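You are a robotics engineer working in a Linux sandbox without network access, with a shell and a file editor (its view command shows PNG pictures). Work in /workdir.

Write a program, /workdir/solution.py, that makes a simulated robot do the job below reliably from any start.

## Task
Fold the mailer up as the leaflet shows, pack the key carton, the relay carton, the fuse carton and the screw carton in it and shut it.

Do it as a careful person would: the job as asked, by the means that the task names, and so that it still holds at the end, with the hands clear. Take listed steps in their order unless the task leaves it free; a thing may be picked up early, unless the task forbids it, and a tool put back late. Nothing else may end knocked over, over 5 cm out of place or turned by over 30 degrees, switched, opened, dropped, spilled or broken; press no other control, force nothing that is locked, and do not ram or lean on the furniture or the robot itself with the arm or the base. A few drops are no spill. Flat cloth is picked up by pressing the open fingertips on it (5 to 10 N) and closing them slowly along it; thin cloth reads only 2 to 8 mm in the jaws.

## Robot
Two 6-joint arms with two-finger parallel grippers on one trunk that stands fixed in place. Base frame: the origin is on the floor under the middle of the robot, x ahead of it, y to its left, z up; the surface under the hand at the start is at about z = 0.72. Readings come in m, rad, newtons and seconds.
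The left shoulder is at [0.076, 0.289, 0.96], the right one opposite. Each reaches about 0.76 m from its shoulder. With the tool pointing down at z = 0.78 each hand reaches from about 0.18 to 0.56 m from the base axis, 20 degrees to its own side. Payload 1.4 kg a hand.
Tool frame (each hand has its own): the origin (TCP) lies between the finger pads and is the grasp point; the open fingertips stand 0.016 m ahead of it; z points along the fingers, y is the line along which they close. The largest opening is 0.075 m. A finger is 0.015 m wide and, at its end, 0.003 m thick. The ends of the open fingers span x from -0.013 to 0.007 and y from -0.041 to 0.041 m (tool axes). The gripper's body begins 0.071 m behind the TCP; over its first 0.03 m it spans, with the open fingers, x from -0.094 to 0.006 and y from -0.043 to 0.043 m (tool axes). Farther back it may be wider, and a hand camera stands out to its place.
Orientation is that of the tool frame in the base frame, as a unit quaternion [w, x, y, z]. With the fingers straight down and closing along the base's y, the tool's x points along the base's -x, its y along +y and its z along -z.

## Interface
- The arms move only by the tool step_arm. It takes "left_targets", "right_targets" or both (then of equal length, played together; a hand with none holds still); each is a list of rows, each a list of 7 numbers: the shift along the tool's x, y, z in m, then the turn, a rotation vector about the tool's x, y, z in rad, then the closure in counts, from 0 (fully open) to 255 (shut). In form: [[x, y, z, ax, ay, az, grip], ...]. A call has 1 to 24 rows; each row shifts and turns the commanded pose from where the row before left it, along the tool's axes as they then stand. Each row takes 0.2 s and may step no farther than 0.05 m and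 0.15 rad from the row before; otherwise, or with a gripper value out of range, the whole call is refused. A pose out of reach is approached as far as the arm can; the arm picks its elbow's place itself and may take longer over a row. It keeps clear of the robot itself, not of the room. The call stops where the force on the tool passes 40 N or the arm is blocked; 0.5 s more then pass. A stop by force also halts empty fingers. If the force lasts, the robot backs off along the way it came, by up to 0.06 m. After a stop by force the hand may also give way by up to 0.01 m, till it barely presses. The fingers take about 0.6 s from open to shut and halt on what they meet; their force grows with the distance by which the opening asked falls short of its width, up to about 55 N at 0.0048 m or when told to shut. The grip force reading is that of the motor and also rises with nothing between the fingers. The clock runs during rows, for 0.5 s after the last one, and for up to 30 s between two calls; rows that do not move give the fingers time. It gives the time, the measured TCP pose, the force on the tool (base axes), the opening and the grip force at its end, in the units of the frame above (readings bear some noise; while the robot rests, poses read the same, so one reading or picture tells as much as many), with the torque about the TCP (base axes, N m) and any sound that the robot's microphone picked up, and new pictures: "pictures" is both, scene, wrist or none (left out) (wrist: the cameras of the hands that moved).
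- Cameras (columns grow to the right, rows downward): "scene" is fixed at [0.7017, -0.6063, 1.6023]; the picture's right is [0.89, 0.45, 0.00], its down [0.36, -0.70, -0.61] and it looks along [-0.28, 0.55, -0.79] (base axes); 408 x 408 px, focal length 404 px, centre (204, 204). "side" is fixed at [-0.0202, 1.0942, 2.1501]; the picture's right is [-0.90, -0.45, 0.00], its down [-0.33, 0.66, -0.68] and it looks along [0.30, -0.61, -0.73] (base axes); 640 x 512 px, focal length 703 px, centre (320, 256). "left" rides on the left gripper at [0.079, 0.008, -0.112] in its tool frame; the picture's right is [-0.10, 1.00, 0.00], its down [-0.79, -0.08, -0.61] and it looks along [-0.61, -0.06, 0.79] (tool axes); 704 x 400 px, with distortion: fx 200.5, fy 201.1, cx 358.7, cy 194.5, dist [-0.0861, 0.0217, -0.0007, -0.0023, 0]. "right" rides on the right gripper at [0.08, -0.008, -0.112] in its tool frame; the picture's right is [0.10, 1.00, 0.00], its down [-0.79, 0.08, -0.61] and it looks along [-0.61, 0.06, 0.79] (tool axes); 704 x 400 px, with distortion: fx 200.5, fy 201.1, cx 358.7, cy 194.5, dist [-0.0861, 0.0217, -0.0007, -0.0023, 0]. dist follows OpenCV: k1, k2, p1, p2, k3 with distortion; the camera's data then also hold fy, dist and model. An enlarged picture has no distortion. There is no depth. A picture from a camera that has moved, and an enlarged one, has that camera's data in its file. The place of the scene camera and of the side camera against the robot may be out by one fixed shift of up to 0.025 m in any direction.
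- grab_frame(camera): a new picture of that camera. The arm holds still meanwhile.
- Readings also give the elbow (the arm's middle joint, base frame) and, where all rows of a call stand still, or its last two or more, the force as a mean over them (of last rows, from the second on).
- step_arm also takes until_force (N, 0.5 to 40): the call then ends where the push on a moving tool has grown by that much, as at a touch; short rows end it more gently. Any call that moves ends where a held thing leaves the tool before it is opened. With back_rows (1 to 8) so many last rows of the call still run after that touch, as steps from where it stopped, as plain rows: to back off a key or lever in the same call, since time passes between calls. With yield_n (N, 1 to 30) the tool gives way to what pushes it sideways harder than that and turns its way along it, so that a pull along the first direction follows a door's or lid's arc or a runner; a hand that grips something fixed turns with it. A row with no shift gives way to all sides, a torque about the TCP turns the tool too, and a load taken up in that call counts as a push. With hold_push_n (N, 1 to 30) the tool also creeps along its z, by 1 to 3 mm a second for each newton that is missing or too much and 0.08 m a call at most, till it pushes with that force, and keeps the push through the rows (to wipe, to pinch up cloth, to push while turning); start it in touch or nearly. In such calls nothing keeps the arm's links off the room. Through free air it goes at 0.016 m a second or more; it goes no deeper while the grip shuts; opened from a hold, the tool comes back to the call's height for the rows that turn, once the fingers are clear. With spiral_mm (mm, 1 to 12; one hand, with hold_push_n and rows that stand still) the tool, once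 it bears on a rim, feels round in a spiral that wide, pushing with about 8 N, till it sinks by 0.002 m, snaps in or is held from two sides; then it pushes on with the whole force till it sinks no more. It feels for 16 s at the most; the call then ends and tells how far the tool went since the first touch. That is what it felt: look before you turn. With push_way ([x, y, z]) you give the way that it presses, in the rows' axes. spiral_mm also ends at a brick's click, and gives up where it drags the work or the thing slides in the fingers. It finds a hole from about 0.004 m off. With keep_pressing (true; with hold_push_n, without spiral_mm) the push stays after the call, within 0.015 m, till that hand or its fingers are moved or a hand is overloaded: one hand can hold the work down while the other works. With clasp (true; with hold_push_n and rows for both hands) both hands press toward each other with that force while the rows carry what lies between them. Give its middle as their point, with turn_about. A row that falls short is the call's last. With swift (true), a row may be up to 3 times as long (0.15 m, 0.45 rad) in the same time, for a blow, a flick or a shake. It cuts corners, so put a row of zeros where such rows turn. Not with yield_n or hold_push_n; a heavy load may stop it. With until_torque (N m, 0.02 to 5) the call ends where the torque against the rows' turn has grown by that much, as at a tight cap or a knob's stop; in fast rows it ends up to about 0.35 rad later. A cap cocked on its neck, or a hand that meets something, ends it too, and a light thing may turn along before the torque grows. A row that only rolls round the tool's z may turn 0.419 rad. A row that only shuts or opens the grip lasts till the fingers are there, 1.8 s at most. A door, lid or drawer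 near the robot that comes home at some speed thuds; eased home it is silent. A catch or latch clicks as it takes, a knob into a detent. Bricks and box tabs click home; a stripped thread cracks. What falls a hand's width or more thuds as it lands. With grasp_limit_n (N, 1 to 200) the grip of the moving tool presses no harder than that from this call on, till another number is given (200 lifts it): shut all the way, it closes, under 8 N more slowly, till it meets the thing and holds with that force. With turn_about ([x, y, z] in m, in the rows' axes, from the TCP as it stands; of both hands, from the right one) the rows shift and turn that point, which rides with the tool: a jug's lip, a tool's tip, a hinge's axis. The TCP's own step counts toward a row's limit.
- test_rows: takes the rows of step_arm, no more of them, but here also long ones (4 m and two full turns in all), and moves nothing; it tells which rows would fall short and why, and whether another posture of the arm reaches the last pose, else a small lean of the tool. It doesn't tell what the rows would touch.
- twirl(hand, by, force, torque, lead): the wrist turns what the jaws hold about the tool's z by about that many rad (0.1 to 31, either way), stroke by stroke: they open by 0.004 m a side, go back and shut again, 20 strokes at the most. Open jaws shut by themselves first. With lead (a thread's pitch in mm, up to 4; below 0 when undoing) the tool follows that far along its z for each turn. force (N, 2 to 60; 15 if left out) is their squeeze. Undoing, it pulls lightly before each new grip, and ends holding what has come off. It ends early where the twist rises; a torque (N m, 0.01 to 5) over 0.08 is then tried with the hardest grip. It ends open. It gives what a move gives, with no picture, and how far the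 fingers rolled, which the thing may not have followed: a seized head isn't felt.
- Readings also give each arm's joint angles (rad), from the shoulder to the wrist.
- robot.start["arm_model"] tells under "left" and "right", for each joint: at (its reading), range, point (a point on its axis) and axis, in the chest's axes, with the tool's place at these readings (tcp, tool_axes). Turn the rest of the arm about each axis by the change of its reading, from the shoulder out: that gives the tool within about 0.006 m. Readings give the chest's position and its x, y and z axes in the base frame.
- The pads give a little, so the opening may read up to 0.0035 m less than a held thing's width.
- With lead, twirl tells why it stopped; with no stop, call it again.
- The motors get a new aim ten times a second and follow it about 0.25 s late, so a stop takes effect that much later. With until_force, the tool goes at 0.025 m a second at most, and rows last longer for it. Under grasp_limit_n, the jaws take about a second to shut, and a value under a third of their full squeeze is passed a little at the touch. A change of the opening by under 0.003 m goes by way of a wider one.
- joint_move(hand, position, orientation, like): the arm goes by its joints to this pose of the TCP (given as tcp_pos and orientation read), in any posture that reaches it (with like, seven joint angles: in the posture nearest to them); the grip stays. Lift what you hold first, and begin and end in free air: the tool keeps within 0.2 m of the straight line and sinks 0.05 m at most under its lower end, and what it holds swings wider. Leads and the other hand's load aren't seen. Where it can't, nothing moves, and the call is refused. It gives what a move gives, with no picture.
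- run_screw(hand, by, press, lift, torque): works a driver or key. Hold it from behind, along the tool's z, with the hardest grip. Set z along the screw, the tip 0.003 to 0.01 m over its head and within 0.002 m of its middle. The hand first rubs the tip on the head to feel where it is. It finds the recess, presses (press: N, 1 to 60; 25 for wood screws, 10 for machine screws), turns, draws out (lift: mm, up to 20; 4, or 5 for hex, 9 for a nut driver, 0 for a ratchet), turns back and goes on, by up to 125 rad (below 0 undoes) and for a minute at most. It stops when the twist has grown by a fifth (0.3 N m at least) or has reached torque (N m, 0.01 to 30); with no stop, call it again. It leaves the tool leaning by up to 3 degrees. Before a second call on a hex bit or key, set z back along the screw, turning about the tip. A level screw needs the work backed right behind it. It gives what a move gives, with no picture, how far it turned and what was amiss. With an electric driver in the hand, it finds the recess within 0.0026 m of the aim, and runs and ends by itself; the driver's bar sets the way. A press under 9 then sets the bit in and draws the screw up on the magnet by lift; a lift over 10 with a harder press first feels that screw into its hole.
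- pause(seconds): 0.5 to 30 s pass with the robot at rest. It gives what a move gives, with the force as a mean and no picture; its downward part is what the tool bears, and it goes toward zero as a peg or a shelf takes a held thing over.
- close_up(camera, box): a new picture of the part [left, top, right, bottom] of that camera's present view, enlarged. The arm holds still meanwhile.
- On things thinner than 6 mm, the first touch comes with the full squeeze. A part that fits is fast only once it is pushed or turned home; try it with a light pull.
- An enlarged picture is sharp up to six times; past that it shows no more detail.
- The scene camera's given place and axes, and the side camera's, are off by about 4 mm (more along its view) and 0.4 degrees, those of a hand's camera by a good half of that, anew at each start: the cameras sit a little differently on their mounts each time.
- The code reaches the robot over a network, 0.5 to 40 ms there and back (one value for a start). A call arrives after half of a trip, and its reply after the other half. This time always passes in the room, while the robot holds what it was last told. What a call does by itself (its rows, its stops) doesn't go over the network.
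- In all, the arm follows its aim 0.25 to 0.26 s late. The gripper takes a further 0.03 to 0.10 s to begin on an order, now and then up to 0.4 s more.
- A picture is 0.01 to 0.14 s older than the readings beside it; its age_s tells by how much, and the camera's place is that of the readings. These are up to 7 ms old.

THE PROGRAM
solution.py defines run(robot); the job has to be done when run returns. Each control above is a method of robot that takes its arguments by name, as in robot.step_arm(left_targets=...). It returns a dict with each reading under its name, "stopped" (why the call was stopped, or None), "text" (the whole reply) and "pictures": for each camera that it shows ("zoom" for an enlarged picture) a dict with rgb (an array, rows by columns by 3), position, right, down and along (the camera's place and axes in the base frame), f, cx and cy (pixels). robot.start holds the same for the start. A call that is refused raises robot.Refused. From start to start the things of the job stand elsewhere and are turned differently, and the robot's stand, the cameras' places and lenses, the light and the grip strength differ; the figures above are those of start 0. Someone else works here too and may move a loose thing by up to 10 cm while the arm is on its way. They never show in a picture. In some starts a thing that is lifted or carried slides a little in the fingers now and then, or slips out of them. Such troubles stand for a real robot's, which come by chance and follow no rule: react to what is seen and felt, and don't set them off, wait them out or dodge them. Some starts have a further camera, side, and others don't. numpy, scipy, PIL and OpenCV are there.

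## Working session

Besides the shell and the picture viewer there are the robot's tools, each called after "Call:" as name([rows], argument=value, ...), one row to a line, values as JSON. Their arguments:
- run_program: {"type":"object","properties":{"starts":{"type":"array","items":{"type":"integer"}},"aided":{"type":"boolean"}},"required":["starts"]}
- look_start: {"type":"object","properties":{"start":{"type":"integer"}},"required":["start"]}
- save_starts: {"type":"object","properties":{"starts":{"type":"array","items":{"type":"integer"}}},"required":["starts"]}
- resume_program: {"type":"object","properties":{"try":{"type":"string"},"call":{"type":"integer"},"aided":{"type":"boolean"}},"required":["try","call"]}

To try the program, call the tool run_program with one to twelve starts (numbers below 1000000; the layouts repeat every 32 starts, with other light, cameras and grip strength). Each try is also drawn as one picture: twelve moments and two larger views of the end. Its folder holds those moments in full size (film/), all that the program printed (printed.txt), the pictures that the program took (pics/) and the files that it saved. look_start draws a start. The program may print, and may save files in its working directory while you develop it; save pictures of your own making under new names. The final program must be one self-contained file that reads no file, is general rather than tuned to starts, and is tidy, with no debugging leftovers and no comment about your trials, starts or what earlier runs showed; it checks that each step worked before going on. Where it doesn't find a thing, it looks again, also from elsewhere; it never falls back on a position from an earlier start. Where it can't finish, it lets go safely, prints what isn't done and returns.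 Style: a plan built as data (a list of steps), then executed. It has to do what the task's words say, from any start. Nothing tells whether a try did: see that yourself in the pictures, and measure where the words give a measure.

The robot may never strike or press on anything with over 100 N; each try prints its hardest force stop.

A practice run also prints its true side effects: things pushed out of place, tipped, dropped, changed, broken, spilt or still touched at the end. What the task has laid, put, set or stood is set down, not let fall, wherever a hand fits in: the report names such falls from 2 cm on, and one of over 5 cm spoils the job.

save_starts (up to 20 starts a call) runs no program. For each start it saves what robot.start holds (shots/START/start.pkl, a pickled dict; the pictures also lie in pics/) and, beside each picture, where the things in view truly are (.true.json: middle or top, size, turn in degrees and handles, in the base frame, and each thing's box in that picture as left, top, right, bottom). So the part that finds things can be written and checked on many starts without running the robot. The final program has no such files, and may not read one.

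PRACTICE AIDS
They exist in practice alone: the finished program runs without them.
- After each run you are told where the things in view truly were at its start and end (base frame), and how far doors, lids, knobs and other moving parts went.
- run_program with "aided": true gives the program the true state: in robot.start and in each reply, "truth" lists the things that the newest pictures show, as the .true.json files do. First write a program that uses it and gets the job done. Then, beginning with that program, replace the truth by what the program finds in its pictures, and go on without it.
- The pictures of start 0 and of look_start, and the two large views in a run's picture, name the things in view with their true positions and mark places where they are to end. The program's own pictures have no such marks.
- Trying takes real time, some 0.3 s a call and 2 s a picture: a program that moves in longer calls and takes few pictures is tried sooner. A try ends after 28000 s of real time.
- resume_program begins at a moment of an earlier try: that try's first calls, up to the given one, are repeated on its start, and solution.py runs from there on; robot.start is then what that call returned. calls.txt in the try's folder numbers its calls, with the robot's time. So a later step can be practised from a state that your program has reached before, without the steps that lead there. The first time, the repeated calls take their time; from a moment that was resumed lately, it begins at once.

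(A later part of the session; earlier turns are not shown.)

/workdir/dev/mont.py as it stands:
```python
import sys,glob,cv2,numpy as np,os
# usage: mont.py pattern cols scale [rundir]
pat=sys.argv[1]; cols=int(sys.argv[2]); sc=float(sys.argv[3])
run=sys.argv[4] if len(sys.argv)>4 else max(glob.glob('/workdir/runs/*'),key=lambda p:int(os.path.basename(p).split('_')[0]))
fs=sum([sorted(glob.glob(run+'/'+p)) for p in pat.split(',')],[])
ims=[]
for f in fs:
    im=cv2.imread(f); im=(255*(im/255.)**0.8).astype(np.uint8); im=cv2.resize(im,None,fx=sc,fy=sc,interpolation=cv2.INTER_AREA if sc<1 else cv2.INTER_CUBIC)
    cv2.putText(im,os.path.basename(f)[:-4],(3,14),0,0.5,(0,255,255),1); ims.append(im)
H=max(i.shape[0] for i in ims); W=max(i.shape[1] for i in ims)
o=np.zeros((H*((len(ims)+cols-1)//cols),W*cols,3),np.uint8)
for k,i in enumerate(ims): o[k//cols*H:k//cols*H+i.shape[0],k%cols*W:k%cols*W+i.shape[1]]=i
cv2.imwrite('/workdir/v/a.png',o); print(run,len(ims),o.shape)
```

```bash
cd /workdir; ls; ls src dev runs; wc -l src/* dev/lib.py; cat src/p1_geom.py src/p2_arm.py
```

```text
dev
pics
runs
shots
solution.py
src
start0
v
dev:
__pycache__
arm.py
base.py
cal.pkl
cal10.pkl
cal27.pkl
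calfit.py
e1.py
exp.py
exp2.py
fitkp.py
fric.py
geo.py
layouts.py
lib.py
mkcal.py
model.py
mont.py
ortho.py
pnp0.py
sets.pkl
show.sh
summ.py
t1.py
t2.py
t3.py
t4.py
t5.py
t6.py
t7.py
t8.py

runs:
003_start5
004_start0
005_start0
006_start0
007_start0
008_start27
009_start27
010_start10
010_start27
011_start27
012_start27
013_start27
014_start27
015_start10
015_start27
016_start28
016_start4
017_start28
017_start4
018_start28
018_start4
019_start28
020_start28
021_start28
022_start28

src:
p1_geom.py
p2_arm.py
p3_mailer.py
p4_see.py
p6_rig.py
   77 src/p1_geom.py
  100 src/p2_arm.py
   76 src/p3_mailer.py
  171 src/p4_see.py
   73 src/p6_rig.py
   77 dev/lib.py
  574 total
import cv2
import numpy as np
from scipy.optimize import least_squares
from scipy.spatial.transform import Rotation

# ---------------------------------------------------------------- geometry

HANDS = ('left', 'right')
BENCH = 720.0


def sin(a):
    return np.sin(np.radians(a))


def cos(a):
    return np.cos(np.radians(a))


def unit(v):
    v = np.asarray(v, float)
    return v / (np.linalg.norm(v, axis=-1, keepdims=True) + 1e-12)


def turn(axis, degrees):
    return Rotation.from_rotvec(unit(axis) * np.radians(degrees)).as_matrix()


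def frame(p=(0, 0, 0), R=np.eye(3)):
    T = np.eye(4)
    T[:3, :3], T[:3, 3] = R, p
    return T


def flat_frame(x, y, yaw, z=BENCH):
    return frame((x, y, z), turn((0, 0, 1), yaw))


def yaw_of(T):
    return np.degrees(np.arctan2(T[1, 0], T[0, 0]))


def wrap(a, period=360):
    return (a + period / 2) % period - period / 2


def inv(T):
    return frame(-T[:3, :3].T @ T[:3, 3], T[:3, :3].T)


def apply(T, P):
    return np.asarray(P, float) @ T[:3, :3].T + T[:3, 3]


def twist(v):
    return frame(v[:3], Rotation.from_rotvec(v[3:6]).as_matrix())


def untwist(T):
    return np.r_[T[:3, 3], Rotation.from_matrix(T[:3, :3]).as_rotvec()]


def blend(A, B, t):
    return A @ twist(untwist(inv(A) @ B) * t)


def tool(z, fin):
    """Orientation with the fingers along z and their fins (the tool's -x) toward `fin`."""
    z = unit(z)
    x = unit(z * (z @ fin) - np.asarray(fin, float))
    return np.column_stack([x, np.cross(z, x), z])


def leaning(tilt, toward, fin):
    """Fingers `tilt` degrees off straight down, tips toward heading `toward`, fins toward heading `fin`."""
    return turn((sin(toward), -cos(toward), 0), tilt) @ tool((0, 0, -1), (cos(fin), sin(fin), 0))

# ---------------------------------------------------------------- arms

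JOINTS = [0, 1, 3, 4, 5, 6]
STIFFNESS = np.array([80, 80, 80, 10, 10, 10]) * 1e3      # N mm / rad
FLEX = np.array([.5, .5, 4, 4, 4, 4]) * 1e-6              # rad / N mm, beyond the encoders
DRAG = np.array([4, 13, 8, 6, 8, 6]) * 1e-3               # rad by which friction holds a joint back
LINK_MASS = np.array([1.3, 1, .45, .4, .65])
OPEN = 75.0
TIP = np.array([1., 0, 16])


def read_pose(reply, hand):
    w, x, y, z = reply[hand + '_orientation']
    return frame(np.array(reply[hand + '_tcp_pos']) * 1e3, Rotation.from_quat([x, y, z, w]).as_matrix())


class Arm:
    """One arm: its kinematics, what calibration adds to them, and the command that it holds."""

    def __init__(self, start, hand):
        model, chest = start['arm_model'][hand], np.array(start['chest position'])
        self.hand, self.side = hand, 1 if hand == 'right' else -1
        self.at, self.range = np.array(model['at'])[JOINTS], np.array(model['range'])[JOINTS]
        self.points, self.axes = (np.array(model['point'])[JOINTS] + chest) * 1e3, unit(np.array(model['axis'])[JOINTS])
        self.home = frame((np.array(model['tcp']) + chest) * 1e3, Rotation.from_matrix(np.array(model['tool_axes']).T).as_matrix())
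        self.skew = [np.cross(np.eye(3), a) for a in self.axes]
        self.nominal_mount = frame((79.5, -7.75 * self.side, -111.3),
                                   Rotation.from_euler('xyz', (-37.74, 0, 90 - 5.585 * self.side), degrees=True).as_matrix())
        self.mount, self.offset, self.gain = self.nominal_mount, np.zeros(6), np.zeros(6)
        self.drag, self.bias, self.way = DRAG, np.zeros(6), np.zeros(6)
        self.opening, self.tip = OPEN, TIP
        self.read(start)
        self.restart(start)

    def read(self, reply):
        self.q = np.array(reply[self.hand + '_joint angles'])[JOINTS]
        self.gap = reply[self.hand + '_finger_gap'] * 1e3
        self.force, self.torque = np.array(reply[self.hand + '_force']), np.array(reply[self.hand + '_torque']) * 1e3

    def restart(self, reply):
        """Take up the command from where the arm stands."""
        self.sent, self.aim, self.goal, self.push = read_pose(reply, self.hand), self.pose(), self.q.copy(), np.zeros(3)

    def chain(self, q):
        R, p, axes, points = np.eye(3), np.zeros(3), [], []
        for d, axis, point, K in zip(q - self.at, self.axes, self.points, self.skew):
            axes.append(R @ axis)
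            points.append(R @ point + p)
            R = R @ (np.eye(3) + np.sin(d) * K + (1 - np.cos(d)) * K @ K)
            p = points[-1] - R @ point
        return frame(p, R) @ self.home, np.array(axes), np.array(points)

    def jacobian(self, q):
        T, axes, points = self.chain(q)
        return T, np.vstack([np.cross(axes, T[:3, 3] - points).T, axes.T])

    def gravity(self, q):
        T, A, P = self.chain(q)
        centres = np.array([(P[1] + P[2]) / 2, (P[2] + P[3]) / 2, P[4], P[5], apply(T, (-40, 0, -80))])
        levers = np.array([np.zeros(3)] + [LINK_MASS[j - 1:] @ (centres[j - 1:] - P[j]) for j in range(1, 6)])
        return 9.81 * (A[:, 1] * levers[:, 0] - A[:, 0] * levers[:, 1])

    def error(self, q):
        """By how much the joints truly stand beyond the readings q."""
        return self.offset + self.gain * (q - self.at) + FLEX * self.gravity(q)

    def pose(self):
        """Where the tool truly is."""
        load = self.jacobian(self.q)[1].T @ np.r_[self.force, self.torque] * (np.linalg.norm(self.force) > 6)
        return self.chain(self.q + self.error(self.q) + FLEX * load / 2)[0]

    def solve(self, T, q):
        """Readings at which the tool is truly at T, and the miss in mm."""
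        q = q + self.error(q)
        for _ in range(40):
            A, J = self.jacobian(q)
            e = np.r_[T[:3, 3] - A[:3, 3], Rotation.from_matrix(T[:3, :3] @ A[:3, :3].T).as_rotvec() * 200]
            if np.abs(e).max() < .05:
                break
            J[3:] *= 200
            d = J.T @ np.linalg.solve(J @ J.T + 100 * np.eye(6), e)
            q = q + d * min(1, .5 / np.abs(d).max())
        return q - self.error(q - self.error(q)), np.abs(e).max()

    def room(self, q):
        """How far, in rad, the joints are from their stops and the elbow from straight."""
        return min((q - self.range[:, 0]).min(), (self.range[:, 1] - q).min(), q[2] - .4)

    def reach(self, T):
        q, miss = self.solve(T, self.at)
        return self.room(q) if miss < 1 else -1 - miss / 100

    def command(self, T, push):
        """The pose to send so that the soft joints bring the tool to T with its tip pushing so."""
        q, _ = self.solve(T, self.goal)
        self.way, self.goal = np.clip(self.way + (q - self.goal) / .002, -1, 1), q
        A, J = self.jacobian(q)
        torque = J.T @ np.r_[push, np.cross(A[:3, :3] @ self.tip, push)]
        return self.chain(q + self.way * self.drag + self.bias + torque * (1 / STIFFNESS + FLEX / 2))[0]
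```

```bash
cd /workdir; cat src/p3_mailer.py src/p6_rig.py dev/lib.py; cat dev/show.sh; cat solution.py
```

```text
# ---------------------------------------------------------------- the mailer
# Its frame: the origin under the middle of the floor, x to the right, y toward the lid.

CARD = 2.8


def mirrored(outline):
    return [(-x, y) for x, y in outline][::-1]


def make_panels():
    """name: (parent, a point of the crease, its direction, outline on the flat blank)."""
    def whole(half):
        return half + mirrored(half)
    ear = [(100, 64.3), (153, 64.3), (157, 68.3), (157, 106), (133, 119.3), (100, 121.7)]
    panels = {
        'floor': (None, None, None, whole([(103.2, -61.5), (103.2, 61.5)])),
        'front': ('floor', (0, -61.5), (-1, 0), whole([(0, -114), (7, -117), (10, -124), (100, -124), (100, -61.5)])[1:]),
        'back': ('floor', (0, 61.5), (1, 0), whole([(100, 61.5), (100, 124.4)])),
        'lid': ('back', (0, 124.4), (1, 0), whole([(92.4, 124.4), (92.4, 244.1)])),
        'tuck': ('lid', (0, 244.1), (1, 0), whole([(87.3, 244.1), (87.3, 278), (84.5, 288), (77, 296.5), (65, 300)]))}
    for name, parent, outline in (
            ('front ear', 'front', [(x, -y) for x, y in ear][::-1]),
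            ('back ear', 'back', ear),
            ('wing', 'lid', [(92.4, 126.7), (106, 130.4), (119, 138.8), (131, 154), (145.4, 176.5), (145.4, 218), (92.4, 236.6)]),
            ('outer', 'floor', [(103.2, -62.7), (166.4, -62.7), (166.4, 62.7), (103.2, 62.7)]),
            ('top', '{} outer', [(166.4, -58.7), (173.2, -58.4), (173.2, 58.4), (166.4, 58.7)]),
            ('inner', '{} top', [(173.2, -58.4), (233.4, -55.7), (233.4, 55.7), (173.2, 58.4)])):
        for side, hand in zip((-1, 1), HANDS):
            panels[f'{hand} {name}'] = (parent.format(hand), (side * outline[0][0], 0), (0, -side),
                                        outline if side > 0 else mirrored(outline))
    return panels


PANELS = make_panels()
NAMES = list(PANELS)
SLOTS = [[(x + dx, y + dy) for dx, dy in ((-2.1, -12.7), (-2.1, 12.7), (2.1, 12.7), (2.1, -12.7))]
         for x in (-96.5, 96.5) for y in (-31.8, 31.8)]


def panel_frames(angles):
    """For each panel, the motion from the flat blank to its place with the creases at these angles."""
    frames = {'floor': np.eye(4)}
    for name, (parent, point, way, _) in list(PANELS.items())[1:]:
        a, K, c = angles.get(name, 0), np.array([[0, 0, way[1]], [0, 0, -way[0]], [-way[1], way[0], 0]]), np.array([*point, CARD / 2])
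        R = np.eye(3) + sin(a) * K + (1 - cos(a)) * K @ K
        frames[name] = frames[parent] @ frame(c - R @ c, R)
    return frames


def on_crease(name, m):
    for child, (parent, point, way, outline) in list(PANELS.items())[1:]:
        k = 0 if way[1] else 1
        span = [v[1 - k] for v in outline if v[k] == point[k]]
        if name in (child, parent) and abs(m[k] - point[k]) < .01 and min(span) <= m[1 - k] <= max(span):
            return True
    return False


def make_edges(step=4):
    """Points along all outlines: panel, x, y, direction, whether on a crease."""
    rows = []
    for i, name in enumerate(NAMES):
        for loop in [PANELS[name][3]] + (SLOTS if name == 'floor' else []):
            for a, b in zip(np.array(loop, float), np.roll(loop, -1, 0)):
                n = int(np.linalg.norm(b - a) / step)
                for t in (np.arange(n) + .5) / max(n, 1):
                    m = a + (b - a) * t
                    if abs(m[0]) > 233 and 19 < abs(m[1]) < 44:
                        m[0] = np.copysign(236.3, m[0])
                    rows.append([i, *m, *unit(b - a), on_crease(name, m)])
    return np.array(rows)


EDGES = make_edges()

# ---------------------------------------------------------------- moving


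class Trouble(Exception):
    """A step cannot be done."""


def to(p=None, R=None, push=(0, 0, 0), opening=None, tip=None, speed=None):
    """A waypoint: where the tool's point `tip` goes, the tool's orientation, its push in N and the opening."""
    return dict(p=p, R=R, push=np.array(push, float), opening=opening, tip=tip, speed=speed)


def rows_between(A, B, opening):
    v = untwist(inv(A) @ B)
    n = int(max(np.linalg.norm(v[:3]) / 49, np.linalg.norm(v[3:]) / .148)) + 1
    grip = int(round(255 * (1 - opening / OPEN)))
    return [[*map(float, Rotation.from_rotvec(-v[3:] * i / n).apply(v[:3] / n / 1e3)), *map(float, v[3:] / n), grip] for i in range(n)]


class Rig:
    """The robot: both arms, moved along waypoints, and its cameras."""

    def __init__(self, robot):
        self.robot = robot
        self.arms = {h: Arm(robot.start, h) for h in HANDS}
        self.clicks, self.lags = 0, []

    def call(self, control, **arguments):
        reply = getattr(self.robot, control)(**arguments)
        if 'left_tcp_pos' in reply:
            for arm in self.arms.values():
                arm.read(reply)
        return reply

    def views(self, reply):
        return [View(picture, self.arms.get(name)) for name, picture in reply['pictures'].items()]

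    def look(self, *cameras):
        return [self.views(self.call('grab_frame', camera=c))[0] for c in cameras]

    def rows(self, arm, path, place, speed, spin):
        rows = []
        for point in path:
            arm.tip = arm.tip if point['tip'] is None else np.array(point['tip'], float)
            arm.opening = arm.opening if point['opening'] is None else point['opening']
            A, push = arm.aim @ frame(arm.tip), place[:3, :3] @ point['push']
            B = frame(A[:3, 3] if point['p'] is None else apply(place, point['p']),
                      A[:3, :3] if point['R'] is None else place[:3, :3] @ point['R'])
            v = untwist(inv(A) @ B)
            n = int(max(np.linalg.norm(v[:3]) / (point['speed'] or speed), np.linalg.norm(v[3:]) / spin,
                        np.linalg.norm(push - arm.push) / 4) * .999) + 1
            for t in np.arange(1, n + 1) / n:
                arm.aim = blend(A, B, t) @ frame(-arm.tip)
                command = arm.command(arm.aim, arm.push + (push - arm.push) * t)
                rows += rows_between(arm.sent, command, arm.opening)
                arm.sent = command
            arm.push = push
        return rows

    def move(self, place, paths, speed=35, spin=.13, wait=1, **options):
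        """Play waypoints, given per hand in the frame `place`. Tells whether they ran to their end."""
        rows = {h: self.rows(self.arms[h], p if isinstance(p, list) else [p], place, speed, spin) for h, p in paths.items()}
        n = max(map(len, rows.values())) + wait
        for r in rows.values():
            r += [[0] * 6 + r[-1][6:]] * (n - len(r))
        for i in range(0, n, 24):
            reply = self.call('step_arm', **{h + '_targets': r[i:i + 24] for h, r in rows.items()}, **options)
            if reply['stopped'] or 'out of reach' in reply['text']:
                for h in rows:
                    self.arms[h].restart(reply)
                return False
        return True

import sys,glob,pickle,time,json
for _f in sorted(glob.glob('/workdir/src/p*.py')): exec(compile(open(_f).read(),_f,'exec'),globals())
np.set_printoptions(precision=2, suppress=True, linewidth=200)
def load(s): return pickle.load(open(f'/workdir/shots/{s}/start.pkl','rb'))
def truth(s):
    th={}
    for f in glob.glob(f'/workdir/shots/{s}/pics/*.true.json'):
        for t in json.load(open(f))['things']: th[t['name']]=t
    return th
def grid(ims,cols,name='/workdir/v/a.png',sc=1):
    H=max(i.shape[0] for i in ims); W=max(i.shape[1] for i in ims); o=np.zeros((H*((len(ims)+cols-1)//cols),W*cols,3),np.uint8)
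    for k,i in enumerate(ims): o[k//cols*H:k//cols*H+i.shape[0],k%cols*W:k%cols*W+i.shape[1]]=i
    if sc!=1: o=cv2.resize(o,None,fx=sc,fy=sc,interpolation=cv2.INTER_AREA)
    cv2.imwrite(name,o[:,:,::-1])
def short(n):
    S={'mailer front wall':'F','mailer back wall':'B','mailer lid':'lid','mailer tuck flap':'tuck'}
    return S.get(n) or ''.join(w[0] for w in n.split()[1:])
def ints(v): return '['+','.join(str(int(round(x))) for x in v)+']'
class X(Rig):
    def __init__(s,robot,state=None):
        s.full=open('full.txt','w'); s.out=open('log.txt','w'); s.robot=robot
        if state:
            s.__dict__.update(pickle.load(open(state,'rb'))); return
        s.calls=0; s.th={}; s.new={}; Rig.__init__(s,robot); s.note(robot.start)
        s.cams={k:View(v) for k,v in robot.start['pictures'].items() if k not in HANDS}
        s.start=[n for n in range(32) if np.abs(np.array(truth(n)['mailer']['centre'])-s.th['mailer']['centre']).max()<.0015][0] if s.th else None
    def p(s,*a): print(*a,file=s.out,flush=True)
    def note(s,r):
        s.full.write(r['text']+'\n\n'); s.full.flush(); s.r=r
        if r.get('truth'): s.new={t['name']:t for t in r['truth']}; s.th.update(s.new)
    def call(s,c,**k):
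        s.calls+=1; r=Rig.call(s,c,**k); s.note(r); return r
    def save(s,name):
        pickle.dump({k:v for k,v in s.__dict__.items() if k not in('full','out','robot','r')},open(name+'.st','wb')); s.p('SAVED',name,'call',s.calls)
    def calib(s):
        st=s.robot.start; V=[View(p,s.arms.get(n)) for n,p in st['pictures'].items()]; M,_=find_blank(V); sights=[]
        def add(V,M):
            for v in V:
                if v.arm:
                    T,info,n=fit_flat(v,find_blank([v],M)[0])
                    if n>100: sights.append((v,T,info))
                    else: s.p('few',n)
        add(V,M); M,e=calibrate(s.arms,sights,M); c=flat_frame(np.clip(M[0,3],350,400),np.clip(M[1,3],-120,0),0)
        for a in s.arms.values(): a.restart(st)
        for dx,dy,z,tilt,tow,fin in((-20,150,130,0,0,90),(50,160,100,25,20,120),(-30,140,70,10,45,45),(10,150,70,30,90,10)):
            ok=s.move(c,{h:to((dx,-a.side*dy,z),leaning(tilt,tow*a.side,fin*a.side)) for h,a in s.arms.items()},wait=2)
            if not ok: s.p('calib move failed',s.r['text'][:300])
            add(s.look(*HANDS),M)
        M,e=calibrate(s.arms,sights,M); s.M=M; m=s.th['mailer']
        s.p('cal',round(e,2),ints(M[:2,3]-np.array(m['centre'][:2])*1e3),round(yaw_of(M)-m['yaw'],1),*[f"off{ints(a.offset*1e3)} g{ints(a.gain*1e3)}" for a in s.arms.values()])
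        for a in s.arms.values(): a.aim=a.pose()
        pickle.dump(sights,open('sights.pkl','wb'))
    def tip(s,h,T=None):
        a=s.arms[h]; return apply(inv(s.M)@(a.pose() if T is None else T),a.tip)
    def go(s,L=None,R=None,tag='',**k):
        P={h:p for h,p in zip(HANDS,(L,R)) if p is not None}; ok=s.move(s.M,P,**k); r=s.r; o=f"{tag} t={r['t']} "
        for h in P:
            a=s.arms[h]; o+=f"{h[0].upper()}{ints(s.tip(h))} e{ints(s.tip(h)-s.tip(h,a.aim))} F{ints(s.M[:3,:3].T@a.force)} "
            if a.room(a.goal)<.03: o+=f'!!room{a.goal} '
            if abs(a.gap-a.opening)>1.5: o+=f"gap{a.gap:.1f} "
        if r['stopped']: o+='STOP '+r['stopped'][11:90]
        extra=[l for l in r['text'].split('\n') if not l.startswith(('left_','right_','t:','chest','stopped')) and 'joints allow' not in l]
        if extra: o+=' | '+' '.join(extra)[:300]
        s.p(o); return ok
    def angles(s):
        o=' '.join(f"{short(n)}={t['now']:.0f}" for n,t in sorted(s.new.items()) if 'now' in t and abs(t['now'])>0.6)
        if 'mailer' in s.new:
            m=s.new['mailer']; o+=f" M{ints(apply(inv(s.M),np.array(m['centre'])*1e3))},{m['yaw']-yaw_of(s.M):.0f},{m['tilt']}"
        return o
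    def wz(s,name,h,box=(200,40,520,280)):
        r=s.call('close_up',camera=h,box=list(box)); cv2.imwrite(name+'.png',r['pictures']['zoom']['rgb'][:,:,::-1]); s.p('   ',name,s.angles())
    def pic(s,name,h):
        v=s.look(h)[0]; cv2.imwrite(name+'.png',v.rgb[:,:,::-1]); s.p('   ',name,s.angles()); pickle.dump((v,s.M,s.new,{k:(a.pose(),a.gap) for k,a in s.arms.items()}),open(name+'.view','wb')); return v
    def zoom(s,name,p=(0,0,30),half=60,cam='scene'):
        c=s.cams[cam]; u=c.project(apply(inv(c.pose)@s.M,p)); s.wz(name,cam,[int(u[0]-half),int(u[1]-half),int(u[0]+half),int(u[1]+half)])
    def setM(s):
        m=s.th['mailer']; s.M=flat_frame(*np.array(m['centre'][:2])*1e3,m['yaw'])
#!/bin/bash
cd /workdir; n=$(ls runs | sort -n | tail -1 | cut -d_ -f1)
for r in runs/${n}_*; do echo "== $r"; cat $r/log.txt; grep -A12 Traceback $r/printed.txt | tail -8; done
[ -n "$1" ] && python3 dev/mont.py "$1" ${2:-3} ${3:-0.7} $(ls -d runs/${n}_start${4}* | head -1)
exit 0
import sys; sys.path.insert(0,'/workdir/dev')
from lib import *
def run(robot):
    x=X(robot,'/workdir/runs/021_start28/s4.st')
    x.go(R=[to((60,-100,49)),to((60,-100,90))],tag='away'); x.wz('z00','right')
    Fw=x.th['mailer front wall']['now']
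    def ear(a,r=42,h=32,off=6,f=1.2):
        T=panel_frames({'front':Fw,'right front ear':a})['right front ear']
        return to(apply(T,(100+r,-61.5-h,1.4-off)),push=T[:3,2]*f)
    x.go(R=[to((145,-90,90),leaning(30,180,180),tip=(0,-39,16)),ear(-20,f=0)],tag='pre'); x.wz('z01','right')
    x.go(R=[ear(a) for a in range(-10,91,20)],speed=12,tag='90'); x.wz('z02','right')
    x.go(R=[ear(a) for a in range(110,151,20)],speed=12,tag='150'); x.wz('z03','right')
    x.go(R=[ear(a,f=0) for a in range(130,50,-20)],speed=15,tag='back'); x.wz('z04','right')
    x.go(R=[ear(a) for a in range(70,151,20)],speed=15,tag='150')
    T=panel_frames({'front':Fw})['front']; p=apply(T,(60,-61.5-32,3))
    x.go(R=[to(p+(0,25*k/4,0),T[:3,:3]@turn((1,0,0),90)@leaning(30,180,180),tip=(0,-1.5-37.5*k/4,16),opening=75*k/4) for k in(3,2,1,0)],speed=4,tag='pinch',wait=3); x.wz('z05','right')
    x.go(R=to(p+(0,0,50)),tag='lift') if 0 else None
    x.go(R=to(opening=30),wait=3); x.go(R=to(p+(20,-10,60)),speed=12,tag='lift'); x.wz('z06','right')
    x.go(R=to((60,-30,100),leaning(30,180,180),opening=0,tip=TIP),tag='over')
    x.go(R=[ear(125,f=0,off=-6)]+[ear(a,f=-1.2,off=-6) for a in range(100,-1,-20)],speed=12,tag='rev0'); x.wz('z07','right')
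    x.go(R=[ear(a,f=0,off=-6) for a in range(20,81,20)],speed=15,tag='back'); x.wz('z08','right')
    x.go(R=[ear(a,f=-1.5,off=-6) for a in range(60,-101,-20)],speed=12,tag='rev-100'); x.wz('z09','right')
    x.go(R=[ear(a,f=0,off=-6) for a in range(-80,41,20)],speed=15,tag='back'); x.wz('z10','right')
    x.save('s5')
```

```bash
cd /workdir; cat src/p4_see.py
```

```text
# ---------------------------------------------------------------- pictures


class View:
    """A picture with its camera; `pose` is the camera's place in the base frame."""

    def __init__(self, picture, arm=None):
        self.arm, self.rgb = arm, picture['rgb']
        self.image = cv2.GaussianBlur(self.rgb.astype(np.float32), (0, 0), .6)
        self.focal = np.array([picture['f'], picture.get('fy', picture['f'])])
        self.centre = np.array([picture['cx'], picture['cy']]) - .5
        self.dist = picture.get('dist')
        if arm:
            self.q, self.gap, self.pose = arm.q, arm.gap, arm.pose() @ arm.mount
        else:
            axes = np.column_stack([picture['right'], picture['down'], picture['along']])
            self.pose = frame(np.array(picture['position']) * 1e3, Rotation.from_matrix(axes).as_matrix())

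    def project(self, P):
        """Pixels of points given in the camera's frame."""
        x, y = np.moveaxis(np.clip(P[..., :2] / np.maximum(P[..., 2:], 1), -3, 3), -1, 0)
        if self.dist is not None:
            k1, k2, p1, p2 = self.dist[:4]
            r = x * x + y * y
            s = 1 + k1 * r + k2 * r * r
            x, y = x * s + 2 * p1 * x * y + p2 * (r + 2 * x * x), y * s + p1 * (r + 2 * y * y) + 2 * p2 * x * y
        return np.stack([x, y], -1) * self.focal + self.centre

    def holds(self, P, border=3):
        u = self.project(P)
        return (P[..., 2] > 20) & (u > border).all(-1) & (u < np.array(self.rgb.shape[1::-1]) - 1 - border).all(-1)

    def sample(self, u):
        flat = u.reshape(-1, 2).astype(np.float32)
        padded = np.vstack([flat, np.zeros((-len(flat) % 256 + 256, 2), np.float32)]).reshape(-1, 256, 2)
        values = cv2.remap(self.image, padded, None, cv2.INTER_LINEAR, borderMode=cv2.BORDER_REPLICATE)
        return values.reshape(-1, 3)[:len(flat)].reshape(*u.shape[:-1], 3)

    def outline(self, P, D):
        """Pixels and picture normals of edge points P with directions D, in the camera's frame."""
        u = self.project(P)
        t = unit(self.project(P + D * .1) - u)
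        return u, np.stack([-t[..., 1], t[..., 0]], -1)


def warmth(rgb):
    """Above 0 on card, below 0 on the bench."""
    return (rgb[..., 0] - rgb[..., 2]) / (rgb.sum(-1) + 30)


def is_card(rgb):
    r, g, b = np.moveaxis(rgb, -1, 0)
    return (warmth(rgb) > .07) & (g - b > .25 * (r - b)) & (g - b < .85 * (r - b))


def find_blank(views, near=None):
    """Match the blank's shape to the card and bench colours of the views, laid out on the bench."""
    cell, half = (5, 64) if near is None else (3, 106)
    centre, span = (np.array([400, -80]), 70) if near is None else (near[:2, 3], 22)
    grid = np.moveaxis(np.mgrid[-span - half:span + half + 1, -span - half:span + half + 1], 0, -1) * cell + centre
    points = np.dstack([grid, np.full(grid.shape[:2], BENCH + CARD)])
    votes = np.zeros(grid.shape[:2], np.float32)
    for view in views:
        P = apply(inv(view.pose), points)
        rgb = view.sample(view.project(P))
        votes += view.holds(P) * (is_card(rgb) * 1. - (warmth(rgb) < -.06))
    best = []
    for yaw in np.arange(-180, 180, 3) if near is None else yaw_of(near) + np.arange(-18, 19, 1.5):
        shape = np.zeros((2 * half + 1,) * 2, np.uint8)
        for panel in PANELS.values():
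            corners = np.array(panel[3]) @ turn((0, 0, 1), yaw)[:2, :2].T / cell + half
            cv2.fillPoly(shape, [np.round(corners[:, ::-1] * 16).astype(np.int32)], 1, shift=4)
        rim = cv2.dilate(shape, np.ones((int(50 / cell) | 1,) * 2)) - shape
        score = cv2.matchTemplate(np.clip(votes, -1, 1), shape - rim.astype(np.float32), cv2.TM_CCORR) / shape.sum()
        i, j = np.unravel_index(score.argmax(), score.shape)
        best.append((score[i, j], *(centre + (np.array([i, j]) - span) * cell), yaw))
    score, x, y, yaw = max(best)
    return flat_frame(x, y, yaw), score


def fit_flat(view, place):
    """The flat blank's pose in the camera's frame, its information matrix and the number of edge points found."""
    cut = EDGES[EDGES[:, 5] == 0]
    P, D = np.c_[cut[:, 1:3], np.full(len(cut), CARD)], np.c_[cut[:, 3:5], np.zeros(len(cut))]
    T = inv(view.pose) @ place
    for radius in (20, 14, 10, 6, 4, 3, 2, 2):
        u, n = view.outline(apply(T, P), D @ T[:3, :3].T)
        s = np.arange(-radius - 3, radius + 3.01, .5)
        v = view.sample(u[:, None] + n[:, None] * s[:, None])
        drop = v[:, 4:-8, 0] - v[:, 8:-4, 0]
        edge = is_card(v[:, 2:-10]) & ((warmth(v[:, 12:]) < -.05) | (radius < 5) & (v[:, 9:-3, 0] < .6 * v[:, 2:-10, 0]))
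        score = drop * edge * np.exp(-.35 * (s[6:-6] / radius) ** 2)
        k, rows = score.argmax(1), np.arange(len(P))
        found = (score[rows, k] > 15) & (k > 0) & (k < score.shape[1] - 1) & view.holds(apply(T, P))
        if found.sum() < 40:
            return T, np.zeros((6, 6)), 0
        k = np.clip(k, 1, score.shape[1] - 2)
        a, b, c = drop[rows, k - 1], drop[rows, k], drop[rows, k + 1]
        target = (u * n).sum(1) + s[6:-6][k] + .5 * np.clip(.5 * (a - c) / (a - 2 * b + c - 1e-6), -1, 1)

        def miss(A):
            return ((view.project(apply(A, P)) * n).sum(1) - target)[found]
        for _ in range(3):
            r = miss(T)
            J = np.stack([(miss(twist(e * 1e-4) @ T) - r) * 1e4 for e in np.eye(6)], 1)
            weight = 1 / (1 + (r / max(.5, radius / 3)) ** 2)
            info = J.T @ (J * weight[:, None])
            T = twist(-np.linalg.solve(info + np.diag([1e-2] * 3 + [1e2] * 3), J.T @ (weight * r))) @ T
    return T, info, int((np.abs(r) < .7).sum())


FINGER_OUTLINE = np.array([(3, 9.1, -8), (3, 7, 4), (3, 3.6, 22), (3, 0, 16), (-4.7, 0, 16), (-14, 0, 6), (-23, 0, -6)])


def sight_fingers(view):
    """How far the camera sits from its nominal place on the hand, from the outline of the open fingers."""
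    t = (np.arange(5)[:, None, None] + .5) / 5
    steps = np.diff(FINGER_OUTLINE, axis=0)
    P, D = (FINGER_OUTLINE[:-1] + t * steps + (0, OPEN / 2, 0)).reshape(-1, 3), np.tile(steps, (5, 1))
    P, D = np.vstack([P, P * (1, -1, 1)]), unit(np.vstack([D, D * (-1, 1, -1)]))
    T = inv(view.arm.nominal_mount)

    def outline(shift):
        return view.outline(apply(T, P - shift), D @ T[:3, :3].T)
    u, n = outline(np.zeros(3))
    shifts = np.mgrid[-13:14, -13:14].reshape(2, -1).T
    inside, outside = (view.sample(u + shifts[:, None] + k * n) for k in (-1.5, 1.5))
    score = np.minimum(np.linalg.norm(outside - inside, axis=-1), 60) - 2 * np.maximum(np.ptp(inside, axis=-1) - 20, 0)
    target = u + np.repeat(shifts[score.reshape(len(shifts), 2, -1).sum(2).argmax(0)], len(P) // 2, 0)
    shift = least_squares(lambda d: (outline(d)[0] - target).ravel(), np.zeros(3)).x
    s = np.arange(-2.5, 2.51, .1)
    for _ in range(2):
        u, n = outline(shift)
        line = u[:, None] + n[:, None] * s[:, None]
        contrast = np.linalg.norm(view.sample(line + .7 * n[:, None]) - view.sample(line - .7 * n[:, None]), axis=-1)
        target, found = (u * n).sum(1) + s[contrast.argmax(1)], contrast.max(1) > 15
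        shift = least_squares(lambda d: ((outline(d)[0] * n).sum(1) - target) * found, shift, loss='cauchy', f_scale=.5).x
    return shift


def calibrate(arms, sights, place):
    """Fit both arms' joint offsets, gains and camera mounts, and the blank's place, to sights of the flat blank."""
    fingers = {h: np.median([sight_fingers(v) for v, _, _ in sights if v.arm is arms[h]], 0) for h in HANDS}
    floor = np.diag(np.r_[[.4] * 3, [.002] * 3] ** 2)
    terms = [(v, T, v.arm.gravity(v.q), np.linalg.cholesky(np.linalg.inv(np.linalg.inv(info) + floor)).T) for v, T, info in sights]
    spread = np.r_[[.1] * 6, [.015] * 6, [.4] * 3, [.004] * 3]

    rest = {h: (arm.jacobian(arm.at)[1], arm.gravity(arm.at)) for h, arm in arms.items()}

    def unpack(x):
        sets = {}
        for h, p in zip(HANDS, x[3:].reshape(2, -1) * spread):
            nominal = arms[h].nominal_mount
            sets[h] = p[:6], p[6:12], frame(nominal[:3, 3] + fingers[h] + p[12:15], nominal[:3, :3]) @ twist(np.r_[0, 0, 0, p[15:]])
        return place @ flat_frame(*x[:3], z=0), sets

    def misses(x):
        M, sets = unpack(x)
        out = [x[3:], x[:3] / (20, 20, 5)]
        for h, (J, load) in rest.items():
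            out.append(J @ (sets[h][0] + FLEX * load) / (4, 6, 3, .04, .04, .04))
        for view, T, load, root in terms:
            offset, gain, mount = sets[view.arm.hand]
            out.append(root @ untwist(inv(view.arm.chain(view.q + offset + gain * (view.q - view.arm.at) + FLEX * load)[0] @ mount) @ M @ inv(T)))
        return np.concatenate(out)
    fit = least_squares(misses, np.zeros(39), loss='soft_l1', f_scale=2, max_nfev=15)
    place, sets = unpack(fit.x)
    for h in HANDS:
        arms[h].offset, arms[h].gain, arms[h].mount = sets[h]
    return place, np.sqrt(np.mean(fit.fun[51:] ** 2))
```

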